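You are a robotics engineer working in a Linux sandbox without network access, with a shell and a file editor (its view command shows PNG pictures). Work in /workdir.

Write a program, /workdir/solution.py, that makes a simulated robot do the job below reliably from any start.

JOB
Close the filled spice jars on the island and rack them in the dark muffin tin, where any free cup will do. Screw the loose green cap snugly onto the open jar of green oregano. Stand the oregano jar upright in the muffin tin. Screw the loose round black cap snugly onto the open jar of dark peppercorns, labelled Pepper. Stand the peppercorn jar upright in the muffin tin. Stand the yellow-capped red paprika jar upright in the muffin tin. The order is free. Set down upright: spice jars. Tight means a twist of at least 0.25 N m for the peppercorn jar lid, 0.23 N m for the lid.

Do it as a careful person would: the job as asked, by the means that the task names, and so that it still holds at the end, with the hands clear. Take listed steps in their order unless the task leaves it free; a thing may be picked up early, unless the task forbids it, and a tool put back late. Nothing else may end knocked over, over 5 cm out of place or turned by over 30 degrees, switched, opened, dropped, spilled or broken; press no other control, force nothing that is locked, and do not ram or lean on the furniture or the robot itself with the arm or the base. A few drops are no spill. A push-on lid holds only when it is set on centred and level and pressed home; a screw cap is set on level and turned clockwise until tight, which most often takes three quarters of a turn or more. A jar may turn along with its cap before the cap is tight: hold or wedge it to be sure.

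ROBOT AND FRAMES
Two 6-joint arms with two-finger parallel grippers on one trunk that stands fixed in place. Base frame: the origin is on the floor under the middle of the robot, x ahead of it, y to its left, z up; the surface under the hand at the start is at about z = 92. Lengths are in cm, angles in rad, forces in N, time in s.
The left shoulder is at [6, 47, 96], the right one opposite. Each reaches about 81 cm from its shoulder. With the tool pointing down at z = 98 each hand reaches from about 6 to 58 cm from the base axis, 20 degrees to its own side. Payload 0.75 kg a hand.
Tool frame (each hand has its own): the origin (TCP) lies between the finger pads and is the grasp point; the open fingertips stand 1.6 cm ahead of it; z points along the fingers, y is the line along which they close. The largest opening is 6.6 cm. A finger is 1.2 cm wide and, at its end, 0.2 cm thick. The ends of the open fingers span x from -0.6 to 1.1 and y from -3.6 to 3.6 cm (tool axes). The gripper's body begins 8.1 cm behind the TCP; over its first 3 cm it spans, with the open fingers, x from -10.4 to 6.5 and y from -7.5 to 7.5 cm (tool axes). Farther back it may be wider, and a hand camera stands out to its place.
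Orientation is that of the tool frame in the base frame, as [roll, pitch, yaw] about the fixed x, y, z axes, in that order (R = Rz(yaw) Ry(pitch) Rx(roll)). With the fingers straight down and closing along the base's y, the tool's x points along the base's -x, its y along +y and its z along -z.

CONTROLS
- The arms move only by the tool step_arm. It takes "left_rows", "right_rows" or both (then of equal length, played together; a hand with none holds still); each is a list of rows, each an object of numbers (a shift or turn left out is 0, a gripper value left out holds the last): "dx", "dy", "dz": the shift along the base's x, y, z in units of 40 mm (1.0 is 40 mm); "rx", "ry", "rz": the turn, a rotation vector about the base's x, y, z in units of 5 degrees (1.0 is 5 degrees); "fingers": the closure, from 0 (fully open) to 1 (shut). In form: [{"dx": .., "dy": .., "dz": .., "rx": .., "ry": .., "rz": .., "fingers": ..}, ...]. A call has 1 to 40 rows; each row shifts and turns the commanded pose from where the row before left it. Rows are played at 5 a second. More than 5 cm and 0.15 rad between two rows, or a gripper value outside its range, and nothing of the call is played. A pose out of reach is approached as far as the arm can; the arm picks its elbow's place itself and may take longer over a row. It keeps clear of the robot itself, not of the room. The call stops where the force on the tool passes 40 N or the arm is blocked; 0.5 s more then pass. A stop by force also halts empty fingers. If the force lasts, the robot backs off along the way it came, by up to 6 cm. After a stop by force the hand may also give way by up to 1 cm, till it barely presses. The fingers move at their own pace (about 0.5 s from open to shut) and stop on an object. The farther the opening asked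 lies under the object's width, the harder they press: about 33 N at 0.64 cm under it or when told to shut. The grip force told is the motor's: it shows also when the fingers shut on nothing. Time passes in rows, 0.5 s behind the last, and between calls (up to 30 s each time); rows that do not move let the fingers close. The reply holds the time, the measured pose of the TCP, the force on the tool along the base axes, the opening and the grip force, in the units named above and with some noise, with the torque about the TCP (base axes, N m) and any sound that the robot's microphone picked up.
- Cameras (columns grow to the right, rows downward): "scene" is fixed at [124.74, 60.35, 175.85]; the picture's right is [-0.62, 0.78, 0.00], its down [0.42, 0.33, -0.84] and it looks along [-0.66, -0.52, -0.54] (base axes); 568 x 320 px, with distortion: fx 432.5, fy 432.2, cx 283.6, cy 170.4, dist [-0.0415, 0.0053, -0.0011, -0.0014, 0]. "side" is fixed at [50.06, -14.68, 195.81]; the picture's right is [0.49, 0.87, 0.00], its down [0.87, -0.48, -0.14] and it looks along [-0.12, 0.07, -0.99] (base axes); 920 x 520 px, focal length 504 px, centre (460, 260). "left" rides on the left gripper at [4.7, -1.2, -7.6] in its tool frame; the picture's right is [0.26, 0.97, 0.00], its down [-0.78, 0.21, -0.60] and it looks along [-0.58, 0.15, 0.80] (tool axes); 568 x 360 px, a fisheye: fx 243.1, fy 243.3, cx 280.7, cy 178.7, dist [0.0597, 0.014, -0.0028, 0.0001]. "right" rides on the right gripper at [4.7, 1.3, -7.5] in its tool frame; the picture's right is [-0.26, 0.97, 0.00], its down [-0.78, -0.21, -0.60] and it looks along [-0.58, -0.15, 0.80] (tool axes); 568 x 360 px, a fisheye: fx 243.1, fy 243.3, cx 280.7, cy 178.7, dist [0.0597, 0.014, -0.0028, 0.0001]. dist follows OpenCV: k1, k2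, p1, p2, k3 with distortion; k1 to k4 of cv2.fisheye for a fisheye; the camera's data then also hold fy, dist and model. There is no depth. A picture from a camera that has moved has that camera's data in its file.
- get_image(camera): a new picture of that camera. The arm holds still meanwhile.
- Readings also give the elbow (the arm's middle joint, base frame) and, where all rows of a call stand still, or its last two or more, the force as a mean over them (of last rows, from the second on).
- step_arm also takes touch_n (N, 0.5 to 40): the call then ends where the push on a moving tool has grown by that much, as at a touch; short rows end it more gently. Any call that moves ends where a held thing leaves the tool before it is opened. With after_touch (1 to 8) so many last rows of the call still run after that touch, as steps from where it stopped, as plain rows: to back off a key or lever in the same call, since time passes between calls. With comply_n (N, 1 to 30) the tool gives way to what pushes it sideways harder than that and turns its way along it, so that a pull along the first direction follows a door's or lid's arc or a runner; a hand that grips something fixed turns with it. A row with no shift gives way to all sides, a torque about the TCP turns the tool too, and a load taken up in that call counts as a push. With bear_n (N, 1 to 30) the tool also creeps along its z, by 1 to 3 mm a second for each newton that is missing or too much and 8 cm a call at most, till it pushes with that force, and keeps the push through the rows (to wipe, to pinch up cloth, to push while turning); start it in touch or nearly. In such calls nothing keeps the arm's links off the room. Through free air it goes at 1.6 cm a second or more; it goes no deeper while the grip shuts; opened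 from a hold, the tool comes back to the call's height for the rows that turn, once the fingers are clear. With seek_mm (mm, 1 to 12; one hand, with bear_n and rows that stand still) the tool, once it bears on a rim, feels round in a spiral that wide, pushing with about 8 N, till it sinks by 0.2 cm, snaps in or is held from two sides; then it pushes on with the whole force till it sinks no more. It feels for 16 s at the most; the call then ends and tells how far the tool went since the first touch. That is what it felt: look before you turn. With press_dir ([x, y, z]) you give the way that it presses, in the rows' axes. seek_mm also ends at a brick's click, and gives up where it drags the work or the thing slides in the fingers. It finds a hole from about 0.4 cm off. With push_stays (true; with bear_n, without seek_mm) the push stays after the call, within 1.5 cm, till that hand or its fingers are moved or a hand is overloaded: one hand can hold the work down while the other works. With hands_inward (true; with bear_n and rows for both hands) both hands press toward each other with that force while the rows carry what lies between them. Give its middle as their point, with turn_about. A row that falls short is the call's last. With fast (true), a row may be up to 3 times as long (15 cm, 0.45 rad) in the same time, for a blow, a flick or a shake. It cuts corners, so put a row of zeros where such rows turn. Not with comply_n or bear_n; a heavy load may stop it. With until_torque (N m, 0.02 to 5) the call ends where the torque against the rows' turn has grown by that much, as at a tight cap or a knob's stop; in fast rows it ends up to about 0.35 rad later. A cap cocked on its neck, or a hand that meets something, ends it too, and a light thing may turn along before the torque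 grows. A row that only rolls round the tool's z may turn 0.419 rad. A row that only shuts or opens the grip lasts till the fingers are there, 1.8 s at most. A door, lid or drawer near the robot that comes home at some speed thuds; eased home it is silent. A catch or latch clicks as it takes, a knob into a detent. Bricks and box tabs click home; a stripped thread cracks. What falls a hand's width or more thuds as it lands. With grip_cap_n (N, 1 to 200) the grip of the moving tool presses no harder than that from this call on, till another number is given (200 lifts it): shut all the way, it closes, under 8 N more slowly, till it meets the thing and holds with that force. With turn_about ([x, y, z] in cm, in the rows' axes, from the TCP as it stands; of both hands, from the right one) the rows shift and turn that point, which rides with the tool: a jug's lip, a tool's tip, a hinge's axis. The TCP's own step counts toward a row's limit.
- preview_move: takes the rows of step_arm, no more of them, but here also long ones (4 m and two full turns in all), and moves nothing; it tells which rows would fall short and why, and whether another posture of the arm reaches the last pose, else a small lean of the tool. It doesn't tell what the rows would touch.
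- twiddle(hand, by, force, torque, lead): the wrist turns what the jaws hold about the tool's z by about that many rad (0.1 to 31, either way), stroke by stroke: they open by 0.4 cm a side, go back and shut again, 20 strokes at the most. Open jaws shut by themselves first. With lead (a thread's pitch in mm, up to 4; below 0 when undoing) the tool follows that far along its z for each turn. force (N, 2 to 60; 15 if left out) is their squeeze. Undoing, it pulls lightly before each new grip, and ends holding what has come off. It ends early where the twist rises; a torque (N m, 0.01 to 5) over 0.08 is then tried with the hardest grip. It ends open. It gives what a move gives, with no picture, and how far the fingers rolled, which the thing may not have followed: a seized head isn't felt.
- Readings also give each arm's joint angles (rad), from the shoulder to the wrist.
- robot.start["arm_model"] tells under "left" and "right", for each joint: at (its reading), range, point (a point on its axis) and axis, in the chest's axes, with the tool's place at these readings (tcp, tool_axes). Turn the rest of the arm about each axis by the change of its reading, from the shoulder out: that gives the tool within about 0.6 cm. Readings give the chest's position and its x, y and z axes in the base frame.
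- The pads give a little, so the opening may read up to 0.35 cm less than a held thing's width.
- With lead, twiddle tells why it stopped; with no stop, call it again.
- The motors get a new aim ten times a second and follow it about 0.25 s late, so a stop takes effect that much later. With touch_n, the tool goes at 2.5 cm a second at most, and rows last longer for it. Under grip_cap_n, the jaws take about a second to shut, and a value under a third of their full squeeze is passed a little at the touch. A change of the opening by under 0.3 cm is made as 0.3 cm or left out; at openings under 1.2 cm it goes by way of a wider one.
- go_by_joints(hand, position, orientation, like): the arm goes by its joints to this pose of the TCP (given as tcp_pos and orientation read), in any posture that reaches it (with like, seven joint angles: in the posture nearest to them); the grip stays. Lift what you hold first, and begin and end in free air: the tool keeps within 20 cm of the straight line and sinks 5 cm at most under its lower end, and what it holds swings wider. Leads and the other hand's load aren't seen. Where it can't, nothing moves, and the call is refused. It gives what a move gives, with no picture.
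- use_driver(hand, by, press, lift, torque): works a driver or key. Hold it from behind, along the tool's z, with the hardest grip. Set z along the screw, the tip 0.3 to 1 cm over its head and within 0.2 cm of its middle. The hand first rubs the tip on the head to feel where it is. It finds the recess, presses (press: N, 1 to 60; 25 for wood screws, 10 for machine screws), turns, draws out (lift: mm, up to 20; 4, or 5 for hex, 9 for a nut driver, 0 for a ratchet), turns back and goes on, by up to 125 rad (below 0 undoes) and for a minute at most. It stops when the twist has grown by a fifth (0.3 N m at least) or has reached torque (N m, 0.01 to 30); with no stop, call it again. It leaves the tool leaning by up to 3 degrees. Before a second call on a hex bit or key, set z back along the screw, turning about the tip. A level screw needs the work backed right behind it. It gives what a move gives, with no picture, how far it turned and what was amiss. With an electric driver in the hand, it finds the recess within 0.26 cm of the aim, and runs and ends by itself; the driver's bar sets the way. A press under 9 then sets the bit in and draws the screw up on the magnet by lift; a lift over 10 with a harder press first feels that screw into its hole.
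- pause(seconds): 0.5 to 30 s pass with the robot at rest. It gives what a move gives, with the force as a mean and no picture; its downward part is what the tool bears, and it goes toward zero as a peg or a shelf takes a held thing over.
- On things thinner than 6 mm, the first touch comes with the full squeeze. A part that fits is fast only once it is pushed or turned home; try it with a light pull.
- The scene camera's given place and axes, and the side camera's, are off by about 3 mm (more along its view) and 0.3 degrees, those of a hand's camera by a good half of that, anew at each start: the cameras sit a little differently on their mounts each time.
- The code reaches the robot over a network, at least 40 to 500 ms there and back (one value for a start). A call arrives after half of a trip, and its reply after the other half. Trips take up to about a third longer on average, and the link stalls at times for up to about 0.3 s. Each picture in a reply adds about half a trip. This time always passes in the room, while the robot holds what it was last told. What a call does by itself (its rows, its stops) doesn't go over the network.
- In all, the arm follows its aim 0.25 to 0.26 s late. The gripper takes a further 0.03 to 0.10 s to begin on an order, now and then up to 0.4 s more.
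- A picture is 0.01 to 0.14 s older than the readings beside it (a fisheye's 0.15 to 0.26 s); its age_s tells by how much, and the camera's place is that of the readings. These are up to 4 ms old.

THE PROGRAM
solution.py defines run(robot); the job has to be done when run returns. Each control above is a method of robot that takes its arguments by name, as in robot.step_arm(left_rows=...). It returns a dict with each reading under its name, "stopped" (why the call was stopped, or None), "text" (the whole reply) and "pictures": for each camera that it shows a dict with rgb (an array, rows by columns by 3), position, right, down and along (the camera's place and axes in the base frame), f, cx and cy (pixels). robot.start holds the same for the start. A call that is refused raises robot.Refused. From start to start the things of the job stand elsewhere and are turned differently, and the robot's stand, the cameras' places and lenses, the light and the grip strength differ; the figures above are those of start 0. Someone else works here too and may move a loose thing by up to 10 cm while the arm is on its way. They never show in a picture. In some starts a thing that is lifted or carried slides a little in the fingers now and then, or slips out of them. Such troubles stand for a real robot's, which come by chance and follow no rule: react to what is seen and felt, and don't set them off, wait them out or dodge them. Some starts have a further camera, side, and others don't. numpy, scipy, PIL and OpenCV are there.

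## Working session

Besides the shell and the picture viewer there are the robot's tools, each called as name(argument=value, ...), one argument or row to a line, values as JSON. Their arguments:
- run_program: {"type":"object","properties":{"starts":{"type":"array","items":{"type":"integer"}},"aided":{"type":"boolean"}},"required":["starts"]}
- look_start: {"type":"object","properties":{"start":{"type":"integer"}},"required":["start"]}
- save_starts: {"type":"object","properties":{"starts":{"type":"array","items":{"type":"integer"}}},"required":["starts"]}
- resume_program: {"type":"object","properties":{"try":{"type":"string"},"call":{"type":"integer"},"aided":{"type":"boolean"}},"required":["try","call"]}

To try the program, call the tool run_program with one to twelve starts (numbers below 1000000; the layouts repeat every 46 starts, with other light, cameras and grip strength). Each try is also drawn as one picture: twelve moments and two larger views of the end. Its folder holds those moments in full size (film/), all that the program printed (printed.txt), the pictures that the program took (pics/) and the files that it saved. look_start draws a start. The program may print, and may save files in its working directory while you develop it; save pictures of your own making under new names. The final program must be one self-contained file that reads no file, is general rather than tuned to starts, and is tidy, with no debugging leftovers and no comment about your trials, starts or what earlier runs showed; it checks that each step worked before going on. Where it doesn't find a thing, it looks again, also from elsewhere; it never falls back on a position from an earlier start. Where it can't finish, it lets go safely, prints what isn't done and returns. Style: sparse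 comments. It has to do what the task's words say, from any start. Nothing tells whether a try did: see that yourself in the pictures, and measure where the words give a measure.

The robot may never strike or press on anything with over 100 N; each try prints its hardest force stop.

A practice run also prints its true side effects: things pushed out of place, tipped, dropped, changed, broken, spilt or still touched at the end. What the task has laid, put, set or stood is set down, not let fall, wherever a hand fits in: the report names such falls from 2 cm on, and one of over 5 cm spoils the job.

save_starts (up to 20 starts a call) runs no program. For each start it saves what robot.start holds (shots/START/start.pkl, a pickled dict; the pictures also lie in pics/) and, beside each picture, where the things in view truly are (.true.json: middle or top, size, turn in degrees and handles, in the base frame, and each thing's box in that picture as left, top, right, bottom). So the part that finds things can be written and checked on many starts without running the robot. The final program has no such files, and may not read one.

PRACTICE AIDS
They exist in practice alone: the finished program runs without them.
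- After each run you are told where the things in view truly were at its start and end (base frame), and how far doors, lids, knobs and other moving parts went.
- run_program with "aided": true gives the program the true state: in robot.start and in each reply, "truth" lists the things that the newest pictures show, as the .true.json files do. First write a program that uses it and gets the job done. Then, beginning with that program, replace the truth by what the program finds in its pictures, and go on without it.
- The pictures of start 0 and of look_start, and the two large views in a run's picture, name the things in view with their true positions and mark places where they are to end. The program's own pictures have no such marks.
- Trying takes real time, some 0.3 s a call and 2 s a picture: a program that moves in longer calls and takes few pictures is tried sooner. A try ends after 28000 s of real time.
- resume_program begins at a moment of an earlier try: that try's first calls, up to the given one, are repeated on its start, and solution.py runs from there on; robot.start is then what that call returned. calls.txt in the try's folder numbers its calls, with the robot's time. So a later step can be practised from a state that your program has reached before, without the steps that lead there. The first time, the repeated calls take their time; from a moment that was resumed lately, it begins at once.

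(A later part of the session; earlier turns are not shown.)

```bash
cd /workdir; ls; ls dev runs; cat dev/cam.py dev/lib1.py
```

```text
dev
pics
runs
shots
solution.py
start0
dev:
cam.py
e1.py
e2.py
e3.py
e4.py
e5.py
e6.py
errfit.py
fing.py
fing2.py
grip.py
lag.py
lag2.py
lib0.py
lib1.py
m1.png
m2.png
mlog.py
mont.py
summ.py
summ2.py
tin1.py
tinfit.py

runs:
004_start0
005_start0
006_start0
007_start0
008_start0
009_start0
010_start0
import numpy as np, cv2
from scipy.spatial.transform import Rotation as Rot
def rv(v): return Rot.from_rotvec(v).as_matrix()
def lg(R): return Rot.from_matrix(R).as_rotvec()
class Cam:
    def __init__(s,p):
        s.rgb=p['rgb']; s.pos=np.array(p['position'],float)
        R=np.column_stack([p['right'],p['down'],p['along']]).astype(float)
        u,_,v=np.linalg.svd(R); s.R=u@v
        s.f=np.array([p['f'],p.get('fy',p['f'])]); s.c=np.array([p['cx'],p['cy']])
        s.model=p.get('model'); s.k=np.array(p.get('dist',[0]*5),float)
        s.h,s.w=s.rgb.shape[:2]
    def proj(s,P,R=None,pos=None):
        q=(np.asarray(P,float)-(s.pos if pos is None else pos))@(s.R if R is None else R)
        x,y,z=q[...,0],q[...,1],q[...,2]; k=s.k
        if s.model=='fisheye':
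            r=np.hypot(x,y)+1e-12; t=np.arctan2(r,z); t2=t*t
            m=t*(1+t2*(k[0]+t2*(k[1]+t2*(k[2]+t2*k[3]))))/r
            u,v=x*m,y*m
        else:
            z=np.maximum(z,1e-3); x=np.clip(x/z,-2,2);y=np.clip(y/z,-2,2); r2=x*x+y*y
            m=1+r2*(k[0]+r2*(k[1]+r2*k[4]))
            u=x*m+2*k[2]*x*y+k[3]*(r2+2*x*x); v=y*m+k[2]*(r2+2*y*y)+2*k[3]*x*y
        return np.stack([u,v],-1)*s.f+s.c
    def rays(s,uv):
        d=(np.asarray(uv,float)-s.c)/s.f; k=s.k
        if s.model=='fisheye':
            r=np.linalg.norm(d,axis=-1)+1e-12; t=r.copy()
            for _ in range(8):
                t2=t*t; t=r/(1+t2*(k[0]+t2*(k[1]+t2*(k[2]+t2*k[3]))))
            q=np.concatenate([d*(np.sin(t)/r)[...,None],np.cos(t)[...,None]],-1)
        else:
            x,y=d[...,0],d[...,1]
            for _ in range(8):
                r2=x*x+y*y; m=1+r2*(k[0]+r2*(k[1]+r2*k[4]))
                x,y=(d[...,0]-2*k[2]*x*y-k[3]*(r2+2*x*x))/m,(d[...,1]-k[2]*(r2+2*y*y)-2*k[3]*x*y)/m
            q=np.stack([x,y,np.ones_like(x)],-1); q/=np.linalg.norm(q,axis=-1,keepdims=True)
        return q@s.R.T
    def warp(s,P,img=None):
        uv=s.proj(P).astype(np.float32)
        return cv2.remap(s.rgb if img is None else img,uv[...,0],uv[...,1],cv2.INTER_CUBIC)
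import numpy as np, pickle, os, time
from scipy.spatial.transform import Rotation as Rot
np.set_printoptions(precision=2,suppress=True,linewidth=170)
def rv(v): return Rot.from_rotvec(v).as_matrix()
def lg(R): return Rot.from_matrix(R).as_rotvec()
def rz(a): c,s=np.cos(a),np.sin(a); return np.array([[c,-s,0],[s,c,0],[0,0,1.]])
def ry(a): c,s=np.cos(a),np.sin(a); return np.array([[c,0,s],[0,1.,0],[-s,0,c]])
def wrap(a): return (a+np.pi)%(2*np.pi)-np.pi
def frame(az,pitch): return rz(az)@ry(np.pi/2+pitch)
D=np.radians
PLAY=np.array([.002,.016,.006,.002,.004,.002])
STIFF=np.array([150,130,330,1e9,70,1e9])
class Arm:
    def __init__(s,bot,name,m):
        s.b=bot; s.name=name
        P=np.array(m['point']); s.S=P[1]+[0,0,96]
        up=P[3]-P[1]; s.L=[np.linalg.norm(up),np.linalg.norm(P[5]-P[3]),np.linalg.norm(np.array(m['tcp'])-P[5])]
        s.bend=np.arccos(up[2]/s.L[0])-m['at'][1]
        g=np.sign(m['axis'][0][2]); s.sign=np.array([g,1,1,g,1,g]); s.err=np.zeros(6); s.play=np.zeros(6)
    def q(s): return np.array(s.b.last[s.name+'_joint angles'])[[0,1,3,4,5,6]]*s.sign
    def fk(s,q):
        A=rz(q[0]); e=s.S+A@ry(q[1]+s.bend)[:,2]*s.L[0]; F=A@ry(q[1]+q[2]); R=F@rz(q[3])@ry(q[4])@rz(q[5])
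        return e+F[:,2]*s.L[1]+R[:,2]*s.L[2],R
    def ik(s,p,R,near):
        w=p-R[:,2]*s.L[2]-s.S; d=np.linalg.norm(w); a,b=s.L[:2]
        if d>a+b-.05: raise ValueError('reach')
        q1=np.arccos(w[2]/d)-np.arccos((a*a+d*d-b*b)/(2*a*d))-s.bend
        q2=np.arccos((d*d-a*a-b*b)/(2*a*b))+s.bend; q0=np.arctan2(w[1],w[0])
        M=(rz(q0)@ry(q1+q2)).T@R
        t=np.array([np.arctan2(M[1,2],M[0,2]),np.arccos(np.clip(M[2,2],-1,1)),np.arctan2(M[2,1],-M[2,0])])
        u=np.array([wrap(t[0]+np.pi),-t[1],wrap(t[2]+np.pi)])
        return np.r_[q0,q1,q2,t if abs(t-near[3:]).sum()<abs(u-near[3:]).sum() else u]
    def read(s): return np.array(s.b.last[s.name+'_tcp_pos']),Rot.from_euler('xyz',s.b.last[s.name+'_orientation']).as_matrix()
    def pose(s):
        q=s.q(); p0,R0=s.fk(q); p1,R1=s.fk(q+s.err); p,R=s.read()
        return p1+p-p0,R1@R0.T@R
    def az(s,p): return np.arctan2(p[1]-s.S[1],p[0]-s.S[0])
    def slack(s):
        l=s.b.last; q=s.q(); F=np.array(l.get(s.name+'_mean force',l[s.name+'_ft_force']))/100; M=np.array(l[s.name+'_moment'])
        p,R=s.fk(q); w=p-R[:,2]*s.L[2]; t=rz(q[0])[:,1]; e=s.S+rz(q[0])@ry(q[1]+s.bend)[:,2]*s.L[0]
        a5=(rz(q[0])@ry(q[1]+q[2])@rz(q[3]))[:,1]
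        tau=np.array([np.cross(w-s.S,F)[2],np.cross(w-s.S,F)@t-.35,np.cross(w-e,F)@t,0,M@a5,0])
        return np.where(STIFF<1e8,np.clip(-tau/STIFF,-PLAY,PLAY),s.play)
    def move(s,p,R=None,step=2.5,turn=.1,hold=0,**k):
        p0,R0=s.pose(); p=np.array(p,float); R=R0 if R is None else R; w=lg(R@R0.T)
        n=int(max(1,np.ceil(np.linalg.norm(p-p0)/step),np.ceil(np.linalg.norm(w)/turn)))
        s.play=s.slack(); q=s.ik(p0,R0,s.q()); c=q-s.err+s.play; rows=[]
        for i in range(1,n+1):
            t=i/n; q1=s.ik(p0+(p-p0)*t,rv(w*t)@R0,q); d=q1-q
            s.play=np.clip(s.play+np.where(abs(d)>.0015,np.sign(d),0),-PLAY,PLAY)
            c1=q1-s.err+s.play; (a,A),(b,B)=s.fk(c),s.fk(c1)
            rows.append(dict(zip(['dx','dy','dz','rx','ry','rz'],map(float,[*(b-a)/4,*np.degrees(lg(B@A.T))/5])))); q,c=q1,c1
        rows+=[{}]*hold
        for i in range(0,len(rows),40):
            r=s.b.call('step_arm',**{s.name+'_rows':rows[i:i+40]},**k)
            if r['stopped']: break
        return r
    def settle(s,p,R,tol=.12,n=8,v=False):
        for i in range(n):
            a,A=s.pose(); e=p-a; w=np.degrees(lg(R@A.T))
            if v: print('  settle',i,e,w,(s.ik(p,R,s.q())-s.ik(a,A,s.q()))*1000)
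            if np.linalg.norm(e)<tol and np.linalg.norm(w)<.5: break
            s.move(p,R)
    def goto(s,p,R,v=False,**k):
        p=np.array(p,float); s.move(p,R,**k); s.settle(p,R,v=v)
    def grip(s,f,n=2,**k): return s.b.call('step_arm',**{s.name+'_rows':[{'fingers':f}]+[{}]*n},**k)
    def info(s):
        l=s.b.last; p,R=s.pose()
        return f"{s.name[0]} p{p} z{R[:,2]} F{l[s.name+'_ft_force']} M{l[s.name+'_moment']} open {l[s.name+'_opening']} gf {l[s.name+'_gripper_force']} q{s.q()}"
class Bot:
    def __init__(s,robot,am=None):
        s.r=robot; s.last=robot.start; s.log=[('start',{},robot.start)]
        am=am or robot.start.get('arm_model') or pickle.load(open('/workdir/shots/0/start.pkl','rb'))['arm_model']
        s.L=Arm(s,'left',am['left']); s.R=Arm(s,'right',am['right']); s.truth=robot.start.get('truth')
    def call(s,name,**k):
        r=getattr(s.r,name)(**k)
        if 'left_tcp_pos' in r: s.last=r
        s.truth=r.get('truth') or s.truth
        s.log.append((name,dict(k,state={a:b for a,b in s.last.items() if a not in('pictures','truth','text','arm_model')}),r))
        for l in r['text'].split('\n'):
            if not l.startswith(('left_','right_','chest','clock','taken')) and 'joints allow' not in l: print('#%d'%(len(s.log)-1),name,l)
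        return r
    def look(s,c): return s.call('get_image',camera=c)
    def save(s): pickle.dump(s.log,open('log.pkl','wb'))
    def tr(s,near,rad=6):
        s.call('pause',seconds=.5)
        s.look('side')
        return [(t['name'][-3:],t['centre'],t['yaw'],t['tilt']) for t in s.truth if 'size' in t and np.hypot(*(np.array(t['centre'][:2])-near[:2]))<rad]
def cal0(b):
    b.L.err=D([0.41,-0.02,0.1,-1.85,0.53,-0.57])*b.L.sign; b.R.err=D([-0.36,0.09,0.35,2.02,-0.75,0.17])*b.R.sign
```

```bash
cd /workdir; cat dev/tinfit.py dev/errfit.py dev/summ2.py dev/mlog.py dev/mont.py dev/fing2.py dev/e6.py
```

```text
import sys; sys.path.insert(0,'dev')
from cam import *; import pickle
from scipy.optimize import least_squares
from scipy import ndimage as ndi
def tin_model(g=(8.0,8.3,3.47,17.5,13.25),n=24):
    px,py,r,hx,hy=g
    a=np.arange(n)*2*np.pi/n; d=np.stack([np.cos(a),np.sin(a),0*a],1)
    P=[];N=[]
    for i in (-1.5,-.5,.5,1.5):
        for j in (-1,0,1):
            P.append(d*r+[i*px,j*py,0]); N.append(d)
    for s in (-1,1):
        t=np.linspace(-14,14,24); P.append(np.stack([t,0*t+s*hy,0*t],1)); N.append(np.tile([0,s,0],(24,1)))
        t=np.linspace(-10,10,18); P.append(np.stack([0*t+s*hx,t,0*t],1)); N.append(np.tile([s,0,0],(18,1)))
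    return np.vstack(P),np.vstack(N).astype(float)
def place(P,N,x,y,a,z=95.3):
    R=rv([0,0,a]); return P@R.T+[x,y,z],N@R.T
def samp(im,uv): return ndi.map_coordinates(im,[uv[...,1],uv[...,0]],order=1,mode='nearest')
def normals(c,P,N,R,pos):
    uv=c.proj(P,R,pos); T=np.cross([0,0,1.],N)
    t=c.proj(P+.02*T,R,pos)-uv; n=np.stack([t[:,1],-t[:,0]],1); n/=np.linalg.norm(n,axis=1,keepdims=True)
    o=c.proj(P+.02*N,R,pos)-uv; n*=np.sign((o*n).sum(1))[:,None]
    return uv,n
def ok(c,uv,mask):
    i=np.round(uv).astype(int); v=(i[...,0]>2)&(i[...,0]<c.w-3)&(i[...,1]>2)&(i[...,1]<c.h-3)
    return v&~mask[np.clip(i[...,1],0,c.h-1),np.clip(i[...,0],0,c.w-1)]
def fit(c,P,N,mask):
    g=np.log(c.rgb.astype(float).mean(2)+8)
    best=None
    gs=ndi.gaussian_filter(g,1.6); gx=np.tanh(ndi.sobel(gs,1)/8/.02); gy=np.tanh(ndi.sobel(gs,0)/8/.02)
    uv,n=normals(c,P,N,c.R,c.pos)
    s=np.radians(np.arange(-8,8.1,.7)); cand=[]
    for w2 in np.radians(np.arange(-6,6.1,1.5)):
        W=np.array([(a,b,w2) for a in s for b in s]); Rs=c.R@Rot.from_rotvec(W).as_matrix()
        U=c.proj(P[None]@np.eye(3),Rs,c.pos); v=ok(c,U,mask)
        sc=((samp(gx,U)*n[:,0]+samp(gy,U)*n[:,1])*v).sum(1); k=sc.argmax(); cand.append((sc[k],Rs[k]))
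    R=max(cand,key=lambda t:t[0])[1]; pos=c.pos.copy(); gs=ndi.gaussian_filter(g,.7)
    for rng in (6,5,4,3,2,2,2):
        uv,n=normals(c,P,N,R,pos); v=ok(c,uv,mask)
        t=np.arange(-rng-1,rng+1.01,.25); pr=samp(gs,uv[:,None]+t[:,None]*n[:,None]); d=(pr[:,4:]-pr[:,:-4]); t=t[2:-2]
        k=(d*np.exp(-.5*(t/(rng*1.2))**2)).argmax(1); m=d[np.arange(len(k)),k]; v&=(m>.025)&(k>0)&(k<len(t)-1)
        if v.sum()<40: return None
        q=uv+t[k][:,None]*n
        f=lambda x:np.r_[((c.proj(P[v],rv(x[:3])@R,pos+x[3:])-q[v])*n[v]).sum(1),(pos+x[3:]-c.pos)*.1]
        r=least_squares(f,np.zeros(6),loss='cauchy',f_scale=.4); R=rv(r.x[:3])@R; pos=pos+r.x[3:]
    return R,pos,v,q,n,np.median(abs(r.fun))
if __name__=='__main__':
    L=pickle.load(open(f'runs/{sys.argv[1]}/log.pkl','rb'))
    t=[t for t in L[0][2]['truth'] if t['name']=='muffin tin'][0]
    P0,N0=tin_model(); P,N=place(P0,N0,*t['centre'][:2],np.radians(t['yaw']))
    out=[]
    for h in ('left','right'):
        I=[i for i,l in enumerate(L) if h in l[2]['pictures'] and i>0]
        mask=ndi.binary_dilation(np.percentile([L[i][2]['pictures'][h]['rgb'].mean(2) for i in I],85,axis=0)<62,iterations=4)
        for i in I:
            c=Cam(L[i][2]['pictures'][h]); r=fit(c,P,N,mask)
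            if r is None: continue
            R,pos,v,q,n,e=r; st=L[i][1]['state']
            Rt=Rot.from_euler('xyz',st[h+'_orientation']).as_matrix(); pt=np.array(st[h+'_tcp_pos'])
            D=R@c.R.T; tcp=pos+D@(pt-c.pos)
            out.append(dict(h=h,i=i,c=c,R=R,pos=pos,v=v,q=q,n=n,st=st,e=e))
            print(h[0],i,v.sum(),'%.2f'%e,'rot(tool)',np.round(np.degrees(lg(D))@Rt,1),'rot(base)',np.round(np.degrees(lg(D)),1),'dtcp',np.round(tcp-pt,2),np.round(np.array(st[h+'_joint angles'])[[0,1,3,4,5,6]],1))
    pickle.dump(out,open(f'runs/{sys.argv[1]}/fits.pkl','wb'))
import sys; sys.path.insert(0,'dev')
from tinfit import *
J=[0,1,3,4,5,6]
def axes(m,q):
    R=np.eye(3); t=np.zeros(3); A=[];O=[]
    for j in J:
        a=np.array(m['axis'][j]); a/=np.linalg.norm(a); o=np.array(m['point'][j])+[0,0,96]
        A.append(R@a); O.append(R@o+t)
        Q=rv(a*(q[j]-m['at'][j])); t=t+R@(o-Q@o); R=R@Q
    return np.array(A),np.array(O),R@(np.array(m['tcp'])+[0,0,96])+t
run=sys.argv[1]
L=pickle.load(open(f'runs/{run}/log.pkl','rb')); F=[f for f in pickle.load(open(f'runs/{run}/fits.pkl','rb')) if f['e']<.3 and f['v'].sum()>80]
am=L[0][2]['arm_model']; t=[t for t in L[0][2]['truth'] if t['name']=='muffin tin'][0]
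for f in F:
    f['A'],f['O'],tcp=axes(am[f['h']],f['st'][f['h']+'_joint angles']); f['fk']=tcp-f['st'][f['h']+'_tcp_pos']
    f['Rt']=Rot.from_euler('xyz',f['st'][f['h']+'_orientation']).as_matrix()
    O=f['O']; com=[(O[1]+O[2])/2,(O[2]+O[4])/2,O[5]]; ms=[.8,.9,1.0]
    f['g']=np.array([sum(m*np.cross(c-O[j],[0,0,-1])@f['A'][j] for c,m in list(zip(com,ms))[k:]) for j,k in enumerate([0,0,1,2,2,2])])/40
print('fk-read',np.abs([f['fk'] for f in F]).max(0))
def corr(f,x):
    dq=np.radians(x[:6]+f['g']*np.r_[0,x[12:16],0]); R=np.eye(3); tt=np.zeros(3)
    for a,o,d in zip(f['A'],f['O'],dq):
        Q=rv(a*d); tt=tt+R@(o-Q@o); R=R@Q
    c=f['c']
    return R@rv(f['Rt']@np.radians(x[6:9]))@c.R, R@(c.pos+f['Rt']@x[9:12])+tt
sig=np.r_[[3]*6,[.2]*3,[.2]*3,[.5]*4]*1.
if len(sys.argv)>2: sig[6:9]=3; sig[9:12]=1
def res(X,split=False):
    P0,N0=tin_model((X[3],X[4],X[5],X[6],X[7])); P,N=place(P0,N0,t['centre'][0]+X[0],t['centre'][1]+X[1],np.radians(t['yaw']+X[2]),95.3)
    out=[]
    for f in F:
        x=X[8:24] if f['h']=='left' else X[24:40]
        R,pos=corr(f,x); v=f['v']
        out.append(((f['c'].proj(P[v],R,pos)-f['q'][v])*f['n'][v]).sum(1))
    if split: return out
    return np.concatenate(out+[X[:3]/[.03,.03,.3]*3,X[8:24]/sig*3,X[24:40]/sig*3,(X[6:8]-[17.5,13.25])*30])
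X=np.zeros(40); X[3:8]=8,8.3,3.47,17.5,13.25
X=least_squares(res,X,loss='soft_l1',f_scale=.5).x
np.set_printoptions(precision=2,suppress=True,linewidth=150)
print('tin',X[:8].round(3))
for h,x in(('L',X[8:24]),('R',X[24:40])): print(h,'dq',x[:6],'mount',x[6:9],x[9:12],'grav',x[12:])
print(np.array([np.median(abs(r)) for r in res(X,True)]))
import pickle, json, glob, sys, os
import numpy as np
def things(s):
    th={}
    for f in glob.glob(f'shots/{s}/pics/*.true.json'):
        for t in json.load(open(f))['things']:
            th[(t['name'],tuple(t['centre']))]=t
    o={}
    jars=[t for t in th.values() if t['name']=='spice jar']
    jars.sort(key=lambda t:t['centre'][1])
    for t in th.values():
        n=t['name']
        if n=='muffin tin': o['tin']=t
        elif n=='peppercorn jar': o['pep']=t
        elif n=='peppercorn jar lid': o['blk']=t
        elif n=='lid': o['grn' if t['centre'][2]<96 else 'yel']=t
        elif n!='spice jar' and 'size' in t: o[n]=t
    if len(jars)==2: o['pap'],o['ore']=jars
    return o
if __name__=='__main__':
  for s in sorted(int(x) for x in os.listdir('shots')):
    d=pickle.load(open(f'shots/{s}/start.pkl','rb'))
    o=things(s)
    f=lambda k:'%s %4.0f %4.0f'%(k,*o[k]['centre'][:2]) if k in o else k+'    -    -'
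    print('%2d'%s, *[f(k) for k in ['ore','grn','pep','blk','pap','tin']], '%4.0f'%o['tin']['yaw'],'L',np.round(d['left_tcp_pos']).astype(int),'R',np.round(d['right_tcp_pos']).astype(int),'side',np.round(d['pictures']['side']['position']).astype(int), set(o)-{'ore','grn','pep','blk','pap','tin','yel'} or '', o['tin']['foot_top_z'][0])
import pickle, sys, cv2, numpy as np
# mlog.py run cam out cols scale [indices]
L=pickle.load(open(f'runs/{sys.argv[1]}/log.pkl','rb')); cam=sys.argv[2]; cols=int(sys.argv[4]); sc=float(sys.argv[5])
idx=[int(x) for x in sys.argv[6:]]
ims=[]
for i,(n,k,r) in enumerate(L):
    if idx and i not in idx: continue
    for c,p in r['pictures'].items():
        if c in cam.split(','):
            im=cv2.resize(p['rgb'][:,:,::-1].copy(),(int(568*sc),int(360*sc)),interpolation=cv2.INTER_AREA if sc<1 else cv2.INTER_CUBIC)
            cv2.putText(im,str(i),(5,20),0,0.6,(0,255,255),2); ims.append(im)
while len(ims)%cols: ims.append(np.zeros_like(ims[0]))
cv2.imwrite(sys.argv[3],np.vstack([np.hstack(ims[i:i+cols]) for i in range(0,len(ims),cols)]))
import pickle, sys, cv2, numpy as np
cam=sys.argv[1]; out=sys.argv[2]; starts=[int(x) for x in sys.argv[3:]]
ims=[]
for s in starts:
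    d=pickle.load(open(f'shots/{s}/start.pkl','rb'))
    if cam in d['pictures']:
        im=cv2.resize(d['pictures'][cam]['rgb'][:,:,::-1].copy(),(568,340))
        cv2.putText(im,str(s),(5,20),0,0.7,(0,255,255),2)
        ims.append(im)
while len(ims)%3: ims.append(np.zeros_like(ims[0]))
cv2.imwrite(out,np.vstack([np.hstack(ims[i:i+3]) for i in range(0,len(ims),3)]))
import sys; sys.path.insert(0,'dev')
from cam import *; import pickle
from scipy import ndimage as ndi
from scipy.optimize import least_squares
np.set_printoptions(precision=3,suppress=True,linewidth=170)
def model(g,op):
    xb,xc,z,dy,sy,sx=g; P=[];T=[]
    for s in (-1,1):
        y=s*(op/2+dy); B=np.array([xb,y,z]); C=np.array([xc,y,z])
        for a,b in ((B+[.3*2.5,s*sy*2.5,-2.5],B),(B,C),(C,C+[-sx*2.5,0,-2.5])):
            t=np.linspace(.15,.85,8)[:,None]; P.append(a+(b-a)*t); T.append(np.tile((b-a)*s,(8,1)))
    return np.vstack(P),np.vstack(T)
C=[]
for s in range(54):
    d=pickle.load(open(f'shots/{s}/start.pkl','rb'))
    for h in ('left','right'):
        c=Cam(d['pictures'][h]); R=Rot.from_euler('xyz',d[h+'_orientation']).as_matrix()
        c.pos=(c.pos-d[h+'_tcp_pos'])@R; c.R=R.T@c.R; c.hand=h; c.g=ndi.gaussian_filter(c.rgb.mean(2)**.6,.7); C.append(c)
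for h in ('left','right'):
    cs=[c for c in C if c.hand==h]; p=np.mean([c.pos for c in cs],0); R=Rot.from_matrix([c.R for c in cs]).mean().as_matrix(); print(h,p,np.std([c.pos for c in cs],0))
    for c in cs: c.pos=p; c.R=R
g=np.array([.6,-.6,1.5,0,.4,.3]); off=np.zeros((len(C),3))
for rng in (14,10,6,4,2,2):
    P,T=model(g,6.6); obs=[]
    for c,o in zip(C,off):
        uv=c.proj(P-o); t=c.proj(P-o+.01*T)-uv; n=np.stack([t[:,1],-t[:,0]],1); n/=np.linalg.norm(n,axis=1,keepdims=True)
        if n[12]@(uv[36]-uv[12])<0: n=-n
        t=np.arange(-rng-1,rng+1.01,.25); U=uv[:,None]+t[:,None]*n[:,None]; pr=ndi.map_coordinates(c.g,[U[...,1],U[...,0]],order=1); d=pr[:,4:]-pr[:,:-4]
        k=d.argmax(1); obs.append((uv+t[2:-2][k][:,None]*n,n,d.max(1)>1))
    for it in range(6):
        P,T=model(g,6.6)
        for i,(c,(q,n,v)) in enumerate(zip(C,obs)):
            off[i]=least_squares(lambda o:np.r_[((c.proj(P-o)-q)*n).sum(1)*v,o],off[i],loss='cauchy',f_scale=.3*rng).x
        m=off.mean(0); off-=m
        def f(g):
            P,T=model(g,6.6); return np.concatenate([((c.proj(P-o)-q)*n).sum(1)*v for c,o,(q,n,v) in zip(C,off,obs)])
        r=least_squares(f,g,loss='cauchy',f_scale=.3*rng); g=r.x
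    print(g,m,np.median(abs(r.fun)),off.std(0))
print(off[:2],off[0::2].mean(0),off[1::2].mean(0),abs(off).max(0)); print(np.median(r.fun.reshape(-1,6,8),0).round(1))
def run(robot):
    b=Bot(robot); cal0(b); L,R=b.L,b.R
    try:
        L.move([25,45,114],frame(D(0),D(90)))
        p=np.array([35,-42,116.]); R.move(p,frame(R.az(p),D(90)))
        p=np.array([52,-38,114.])
        for pit in (60,45,30,20,15,10,5,0):
            R.move(p,frame(R.az(p),D(pit))); print(pit,R.info())
        F=frame(R.az(p),0)
        R.goto(p,F); b.look('side'); print(R.info())
        R.move(p,F@rz(D(90))); R.settle(p,F@rz(D(90))); b.look('side'); print(R.info())
        R.move(p,F); R.grip(.35); b.look('side'); print(R.info())
    finally: b.save()
```

```bash
cd /workdir; python dev/summ2.py; python dev/mont.py side /tmp/m1.png 0 1 2 3 4 5 6 7 8; python dev/mont.py scene /tmp/m2.png 0 1 2 3 4 5 6 7 8; python dev/mlog.py 005_start0 left,right /tmp/m3.png 4 0.7 | head; ls runs/005_start0 | head -20
```

```text
 0 ore   41   16 grn   35    5 pep   39  -16 blk   35   -9 pap   38  -24 tin   63    3  -97 L [ 27  11 115] R [ 26 -12 117] side [ 50 -15 196]  92.0
 1 ore   43   16 grn    -    - pep   38   -1 blk    -    - pap   47  -13 tin   66   16   85 L [ 22  69 114] R [ 30 -47 116] side [ 59  11 218]  92.0
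 2 ore   40   25 grn   40   17 pep   48    9 blk   40    3 pap   37  -12 tin   72   15  -97 L [ 28  22 115] R [ 30 -47 116] side [  -6 -118  130]  92.0
 3 ore   35    4 grn   35   11 pep   43    4 blk   35   -3 pap   34  -20 tin   65   11   73 L [ 26  13 115] R [ 27 -11 115] side [ 26   0 200]  92.0
 4 ore   47   30 grn    -    - pep   41    1 blk    -    - pap   35  -10 tin   70   15   96 L [ 20  70 114] R [ 30 -47 116] side [ 52  -5 220]  92.0
 5 ore   40   26 grn   35   19 pep   40   -2 blk   35    5 pap   31   -4 tin   64   11  100 L [ 29  20 115] R [ 30 -47 116] side [-40  63 231]  92.0
 6 ore   37   12 grn   35    2 pep   40   -5 blk   35  -12 pap   40  -30 tin   62   -4  -90 L [ 27  12 115] R [ 26 -13 115] side [ 47  11 194]  92.0
 7 ore   46   18 grn   40   18 pep   51   10 blk   40    4 pap   34  -10 tin   72   16  -96 L [ 30  18 115] R [ 30 -47 116] side [ 71   9 197]  92.0
 8 ore   54   30 grn    -    - pep   52   13 blk    -    - pap   52   -2 tin   73   20  -90 L [ 19  71 114] R [ 30 -47 116] side [ 76  13 222]  92.0
 9 ore   42   11 grn   35    1 pep   44   -6 blk   35  -13 pap   36  -26 tin   62   -5  -90 L [ 28   9 115] R [ 27 -11 115] side [ 33   6 194]  92.0
10 ore   48    4 grn   40    1 pep   38  -21 blk   40  -13 pap   54  -32 tin   67   -5  -90 L [ 30  47 116] R [ 27 -23 115] side [ 57 -12 201]  92.0
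11 ore   44   20 grn   35   11 pep   42    3 blk   35   -3 pap   46  -27 tin   62    2   90 L [ 30  18 115] R [ 28  -9 115] side [ 58  14 192]  92.0
12 ore   36   17 grn   35   11 pep   45    4 blk   35   -3 pap   49  -25 tin   62    5  -90 L [ 29  20 115] R [ 27  -9 115] side [ 30 -78 143]  92.0
13 ore   30   18 grn   29   11 pep   33    4 blk   29   -3 pap   32  -14 tin   61   13   85 L [ 29  20 115] R [ 30 -47 116] side [ 42   6 198]  92.0
14 ore   44   24 grn   35   22 pep   34   -2 blk   35    8 pap   39  -14 tin   67   22   95 L [ 30  20 115] R [ 30 -47 116] side [ 48  32 196]  92.0
15 ore   41   10 grn   35   18 pep   46   -6 blk   35    4 pap   44  -14 tin   66   16   90 L [ 26  13 115] R [ 28  -7 115] side [ 33 -19 191]  92.0
16 ore   39   14 grn   35    3 pep   36  -21 blk   35  -11 pap   45  -25 tin   62   -3  -90 L [ 28   8 115] R [ 26 -12 115] side [ 20 -26 190]  92.0
17 ore   48   31 grn   40   21 pep   38   13 blk   40    7 pap   47  -17 tin   69   16   90 L [ 30  29 115] R [ 30 -47 116] side [ 54   3 200]  92.0
18 ore   36   50 grn   35   41 pep   38   35 blk   35   27 pap   45   13 tin   66   39  179 L [ 28  31 118] R [ 30 -47 116] side [-39  34 143]  92.0
19 ore   37   14 grn   29   11 pep   37   -1 blk   29   -3 pap   30  -19 tin   64   -6  175 L [ 27  11 115] R [ 26 -12 115] side [ 54 -14 202]  92.0
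20 ore   47    8 grn   40   -4 pep   48  -15 blk   40  -18 pap   40  -34 tin   71  -13   77 L [ 30  47 116] R [ 26 -14 115] side [ 40 -15 209]  92.0
21 ore   41   60 grn   35   54 pep   39   31 blk   35   40 pap   35   21 tin   64   42  176 L [ 30  33 118] R [ 30 -47 116] side [ 64  32 211]  92.0
22 ore   42   19 grn   40   11 pep   47   -2 blk   40   -3 pap   44  -15 tin   67   15  -87 L [ 29  21 115] R [ 30 -47 116] side [ 55   8 200]  92.0
23 ore   44   18 grn   35   14 pep   45    7 blk   35    0 pap   37  -23 tin   68   15  -97 L [ 26  14 115] R [ 28  -7 115] side [-51 153 234]  92.0
24 ore   39    4 grn   35   -3 pep   43   -7 blk   35  -17 pap   38  -38 tin   65  -11  -93 L [ 30  47 116] R [ 30 -19 115] side [ 44  16 205]  92.0
25 ore   37   -4 grn   27   11 pep   28  -12 blk   27   -3 pap   39  -21 tin   59    4 -103 L [ 30  47 116] R [ 26 -13 115] side [  1 -85 188]  92.0
26 ore   40   24 grn   35   14 pep   41   -2 blk   35    0 pap   34   -5 tin   67   14  -96 L [ 28  22 115] R [ 30 -47 116] side [-25  44 125]  92.0
27 ore   42   31 grn   40   19 pep   40   -2 blk   40    5 pap   38  -12 tin   67   13  -90 L [ 30  20 115] R [ 30 -47 116] side [ 28   3 198]  92.0
28 ore   37   46 grn   35   39 pep   44   28 blk   35   25 pap   33    9 tin   62   33  -90 L [ 29  37 119] R [ 30 -47 116] side [-47  27 131]  92.0
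29 ore   42   29 grn   35   17 pep   34   10 blk   35    3 pap   36  -16 tin   65   10   78 L [ 27  23 115] R [ 30 -47 116] side [-19  45 138]  92.0
30 ore   39   17 grn   35    6 pep   41   -4 blk   35   -8 pap   31  -18 tin   65    8 -103 L [ 27  11 115] R [ 27 -11 115] side [ 55 -11 200]  92.0
31 ore   44   35 grn   47   26 pep   56    8 blk   47   12 pap   45   -7 tin   74   20  -90 L [ 29  30 115] R [ 30 -47 116] side [-13 101 140]  92.0
32 ore   55   25 grn    -    - pep   42    5 blk    -    - pap   49  -11 tin   76   22  -80 L [ 20  70 114] R [ 30 -47 116] side [ 52  25 224]  92.0
33 ore   44   30 grn   40   18 pep   47   -5 blk   40    4 pap   37  -12 tin   69   15  -99 L [ 30  20 115] R [ 30 -47 116] side [-45  53 234]  92.0
34 ore   51   27 grn   40   23 pep   48    6 blk   40    9 pap   56   -9 tin   72   18  100 L [ 30  20 115] R [ 30 -47 116] side [ 55  15 202]  92.0
35 ore   44   52 grn   35   43 pep   31   23 blk   35   29 pap   42   12 tin   62   37  -90 L [ 28  35 118] R [ 30 -47 116] side [ 38  21 208]  92.0
36 ore   54   35 grn    -    - pep   46   14 blk    -    - pap   51  -14 tin   72   16  -90 L [ 19  71 114] R [ 30 -47 116] side [ 48  -5 223]  92.0
37 ore   38   20 grn   33   11 pep   35    4 blk   33   -3 pap   45  -25 tin   62   -0   17 L [ 29  20 115] R [ 30 -47 116] side [ 35 -11 202]  92.0
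38 ore   40   31 grn   35   20 pep   44    8 blk   35    6 pap   45  -11 tin   66   10   98 L [ 29  30 115] R [ 30 -47 116] side [ 34   7 199]  92.0
39 ore   49  -20 grn   35  -18 pep   51  -44 blk   35  -32 pap   45  -57 tin   68  -16   86 L [ 30  47 116] R [ 30 -46 115] side [-68 -72 141]  92.0
40 ore   36   24 grn   35   16 pep   34   -8 blk   35    2 pap   50  -21 tin   66   10 -101 L [ 30  19 115] R [ 28  -7 115] side [ 36 -21 231]  92.0
41 ore   42   26 grn   40   19 pep   39   -2 blk   40    5 pap   43  -13 tin   72   18  -82 L [ 27  23 115] R [ 30 -47 116] side [ 28 -91 136]  92.0
42 ore   31   14 grn   32   21 pep   43   11 blk   32    7 pap   43  -15 tin   68   12  -88 L [ 30  18 115] R [ 30 -47 116] side [ 47  21 196]  92.0
43 ore   44   11 grn   40   17 pep   48   -7 blk   40    3 pap   44  -20 tin   70   10  -87 L [ 27  11 115] R [ 26 -12 115] side [ 47  -7 196]  92.0
44 ore   44   27 grn   40   16 pep   49    8 blk   40    2 pap   55  -19 tin   67   10  -90 L [ 28  22 115] R [ 30 -47 116] side [ 67   8 196]  92.0
45 ore   49   25 grn    -    - pep   51    6 blk    -    - pap   47   -9 tin   70   15  -90 L [ 21  70 114] R [ 30 -47 116] side [ 28  -9 219]  92.0
46 ore   41   16 grn   35    5 pep   39  -16 blk   35   -9 pap   38  -24 tin   63    3  -97 L [ 27  11 115] R [ 27 -11 115] side [ 52  20 194]  92.0
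47 ore   43   16 grn   35   22 pep   38   -1 blk   35    8 pap   47  -13 tin   66   16   85 L [ 30  19 115] R [ 30 -47 116] side [  1 -79 139]  92.0
48 ore   40   25 grn   40   17 pep   48    9 blk   40    3 pap   37  -12 tin   72   15  -97 L [ 30  19 117] R [ 30 -47 116] side [   5 -131  211]  92.0
49 ore   35    4 grn   35   11 pep   43    4 blk   35   -3 pap   34  -20 tin   65   11   73 L [ 26  13 115] R [ 27 -12 115] side [ 37 -15 200]  92.0
50 ore   47   30 grn   40   22 pep   41    1 blk   40    8 pap   35  -10 tin   70   15   96 L [ 31  28 115] R [ 30 -47 116] side [ 24  11 196]  92.0
51 ore   40   26 grn   35   19 pep   40   -2 blk   35    5 pap   31   -4 tin   64   11  100 L [ 29  20 115] R [ 30 -47 116] side [-23  56 192]  92.0
52 ore   37   12 grn   35    2 pep   40   -5 blk   35  -12 pap   40  -30 tin   62   -4  -90 L [ 28   7 115] R [ 26 -12 115] side [ 17 164 227]  92.0
53 ore   46   18 grn   40   18 pep   51   10 blk   40    4 pap   34  -10 tin   72   16  -96 L [ 31  18 115] R [ 28  -7 115] side [ 61  19 202]  92.0
calls.txt
film
film.png
fits.pkl
log.pkl
pics
printed.txt
solution.py
```

View /workdir/start0/pics/000_side.png

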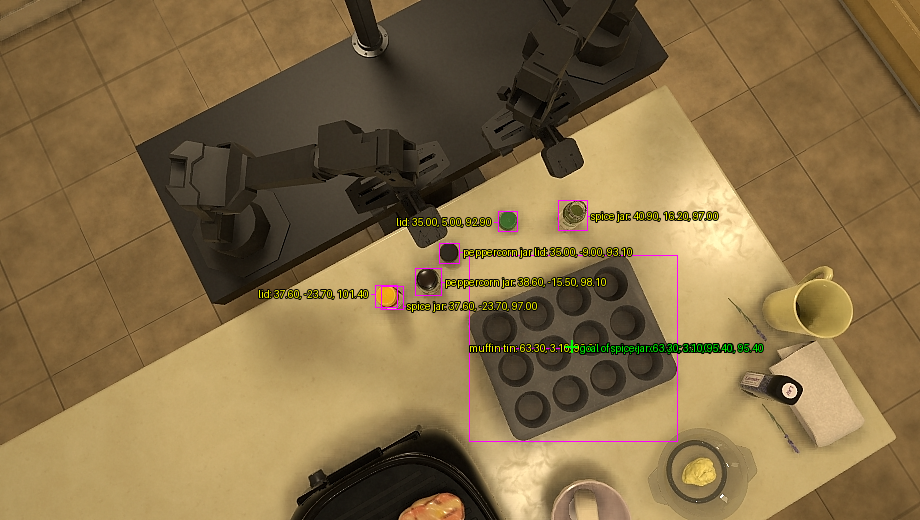

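```bash
cd /workdir; python dev/mont.py side /tmp/m1.png 1 4 8 32 36 45; python dev/mont.py scene /tmp/m2.png 1 4 8 32 36 45; python - <<'E'
import cv2,numpy as np
cv2.imwrite('/tmp/m1.png',np.vstack([cv2.imread('/tmp/m1.png'),cv2.imread('/tmp/m2.png')]))
E
ls shots/1/pics; python -c "
import json
for c in ['side','scene']:
  print([(t['name'],t.get('centre')) for t in json.load(open(f'shots/1/pics/000_{c}.true.json'))['things']])"
```

```text
000_left.json
000_left.png
000_left.true.json
000_right.json
000_right.png
000_right.true.json
000_scene.json
000_scene.png
000_scene.true.json
000_side.json
000_side.png
000_side.true.json
[('spice jar', [43.1, 15.5, 97.0]), ('muffin tin', [65.5, 15.9, 93.6]), ('peppercorn jar', [38.0, -0.7, 98.1]), ('spice jar', [47.4, -13.0, 97.0]), ('grill dial', [60.7, -51.3, 97.3]), ('lid', [47.4, -13.0, 101.4]), ('middle island drawer', [46.4, -33.0, 77.6])]
[('spice jar', [43.1, 15.5, 97.0]), ('muffin tin', [65.5, 15.9, 93.6]), ('peppercorn jar', [38.0, -0.7, 98.1]), ('spice jar', [47.4, -13.0, 97.0]), ('grill dial', [60.7, -51.3, 97.3]), ('lid', [47.4, -13.0, 101.4]), ('middle island drawer', [46.4, -33.0, 77.6])]
```

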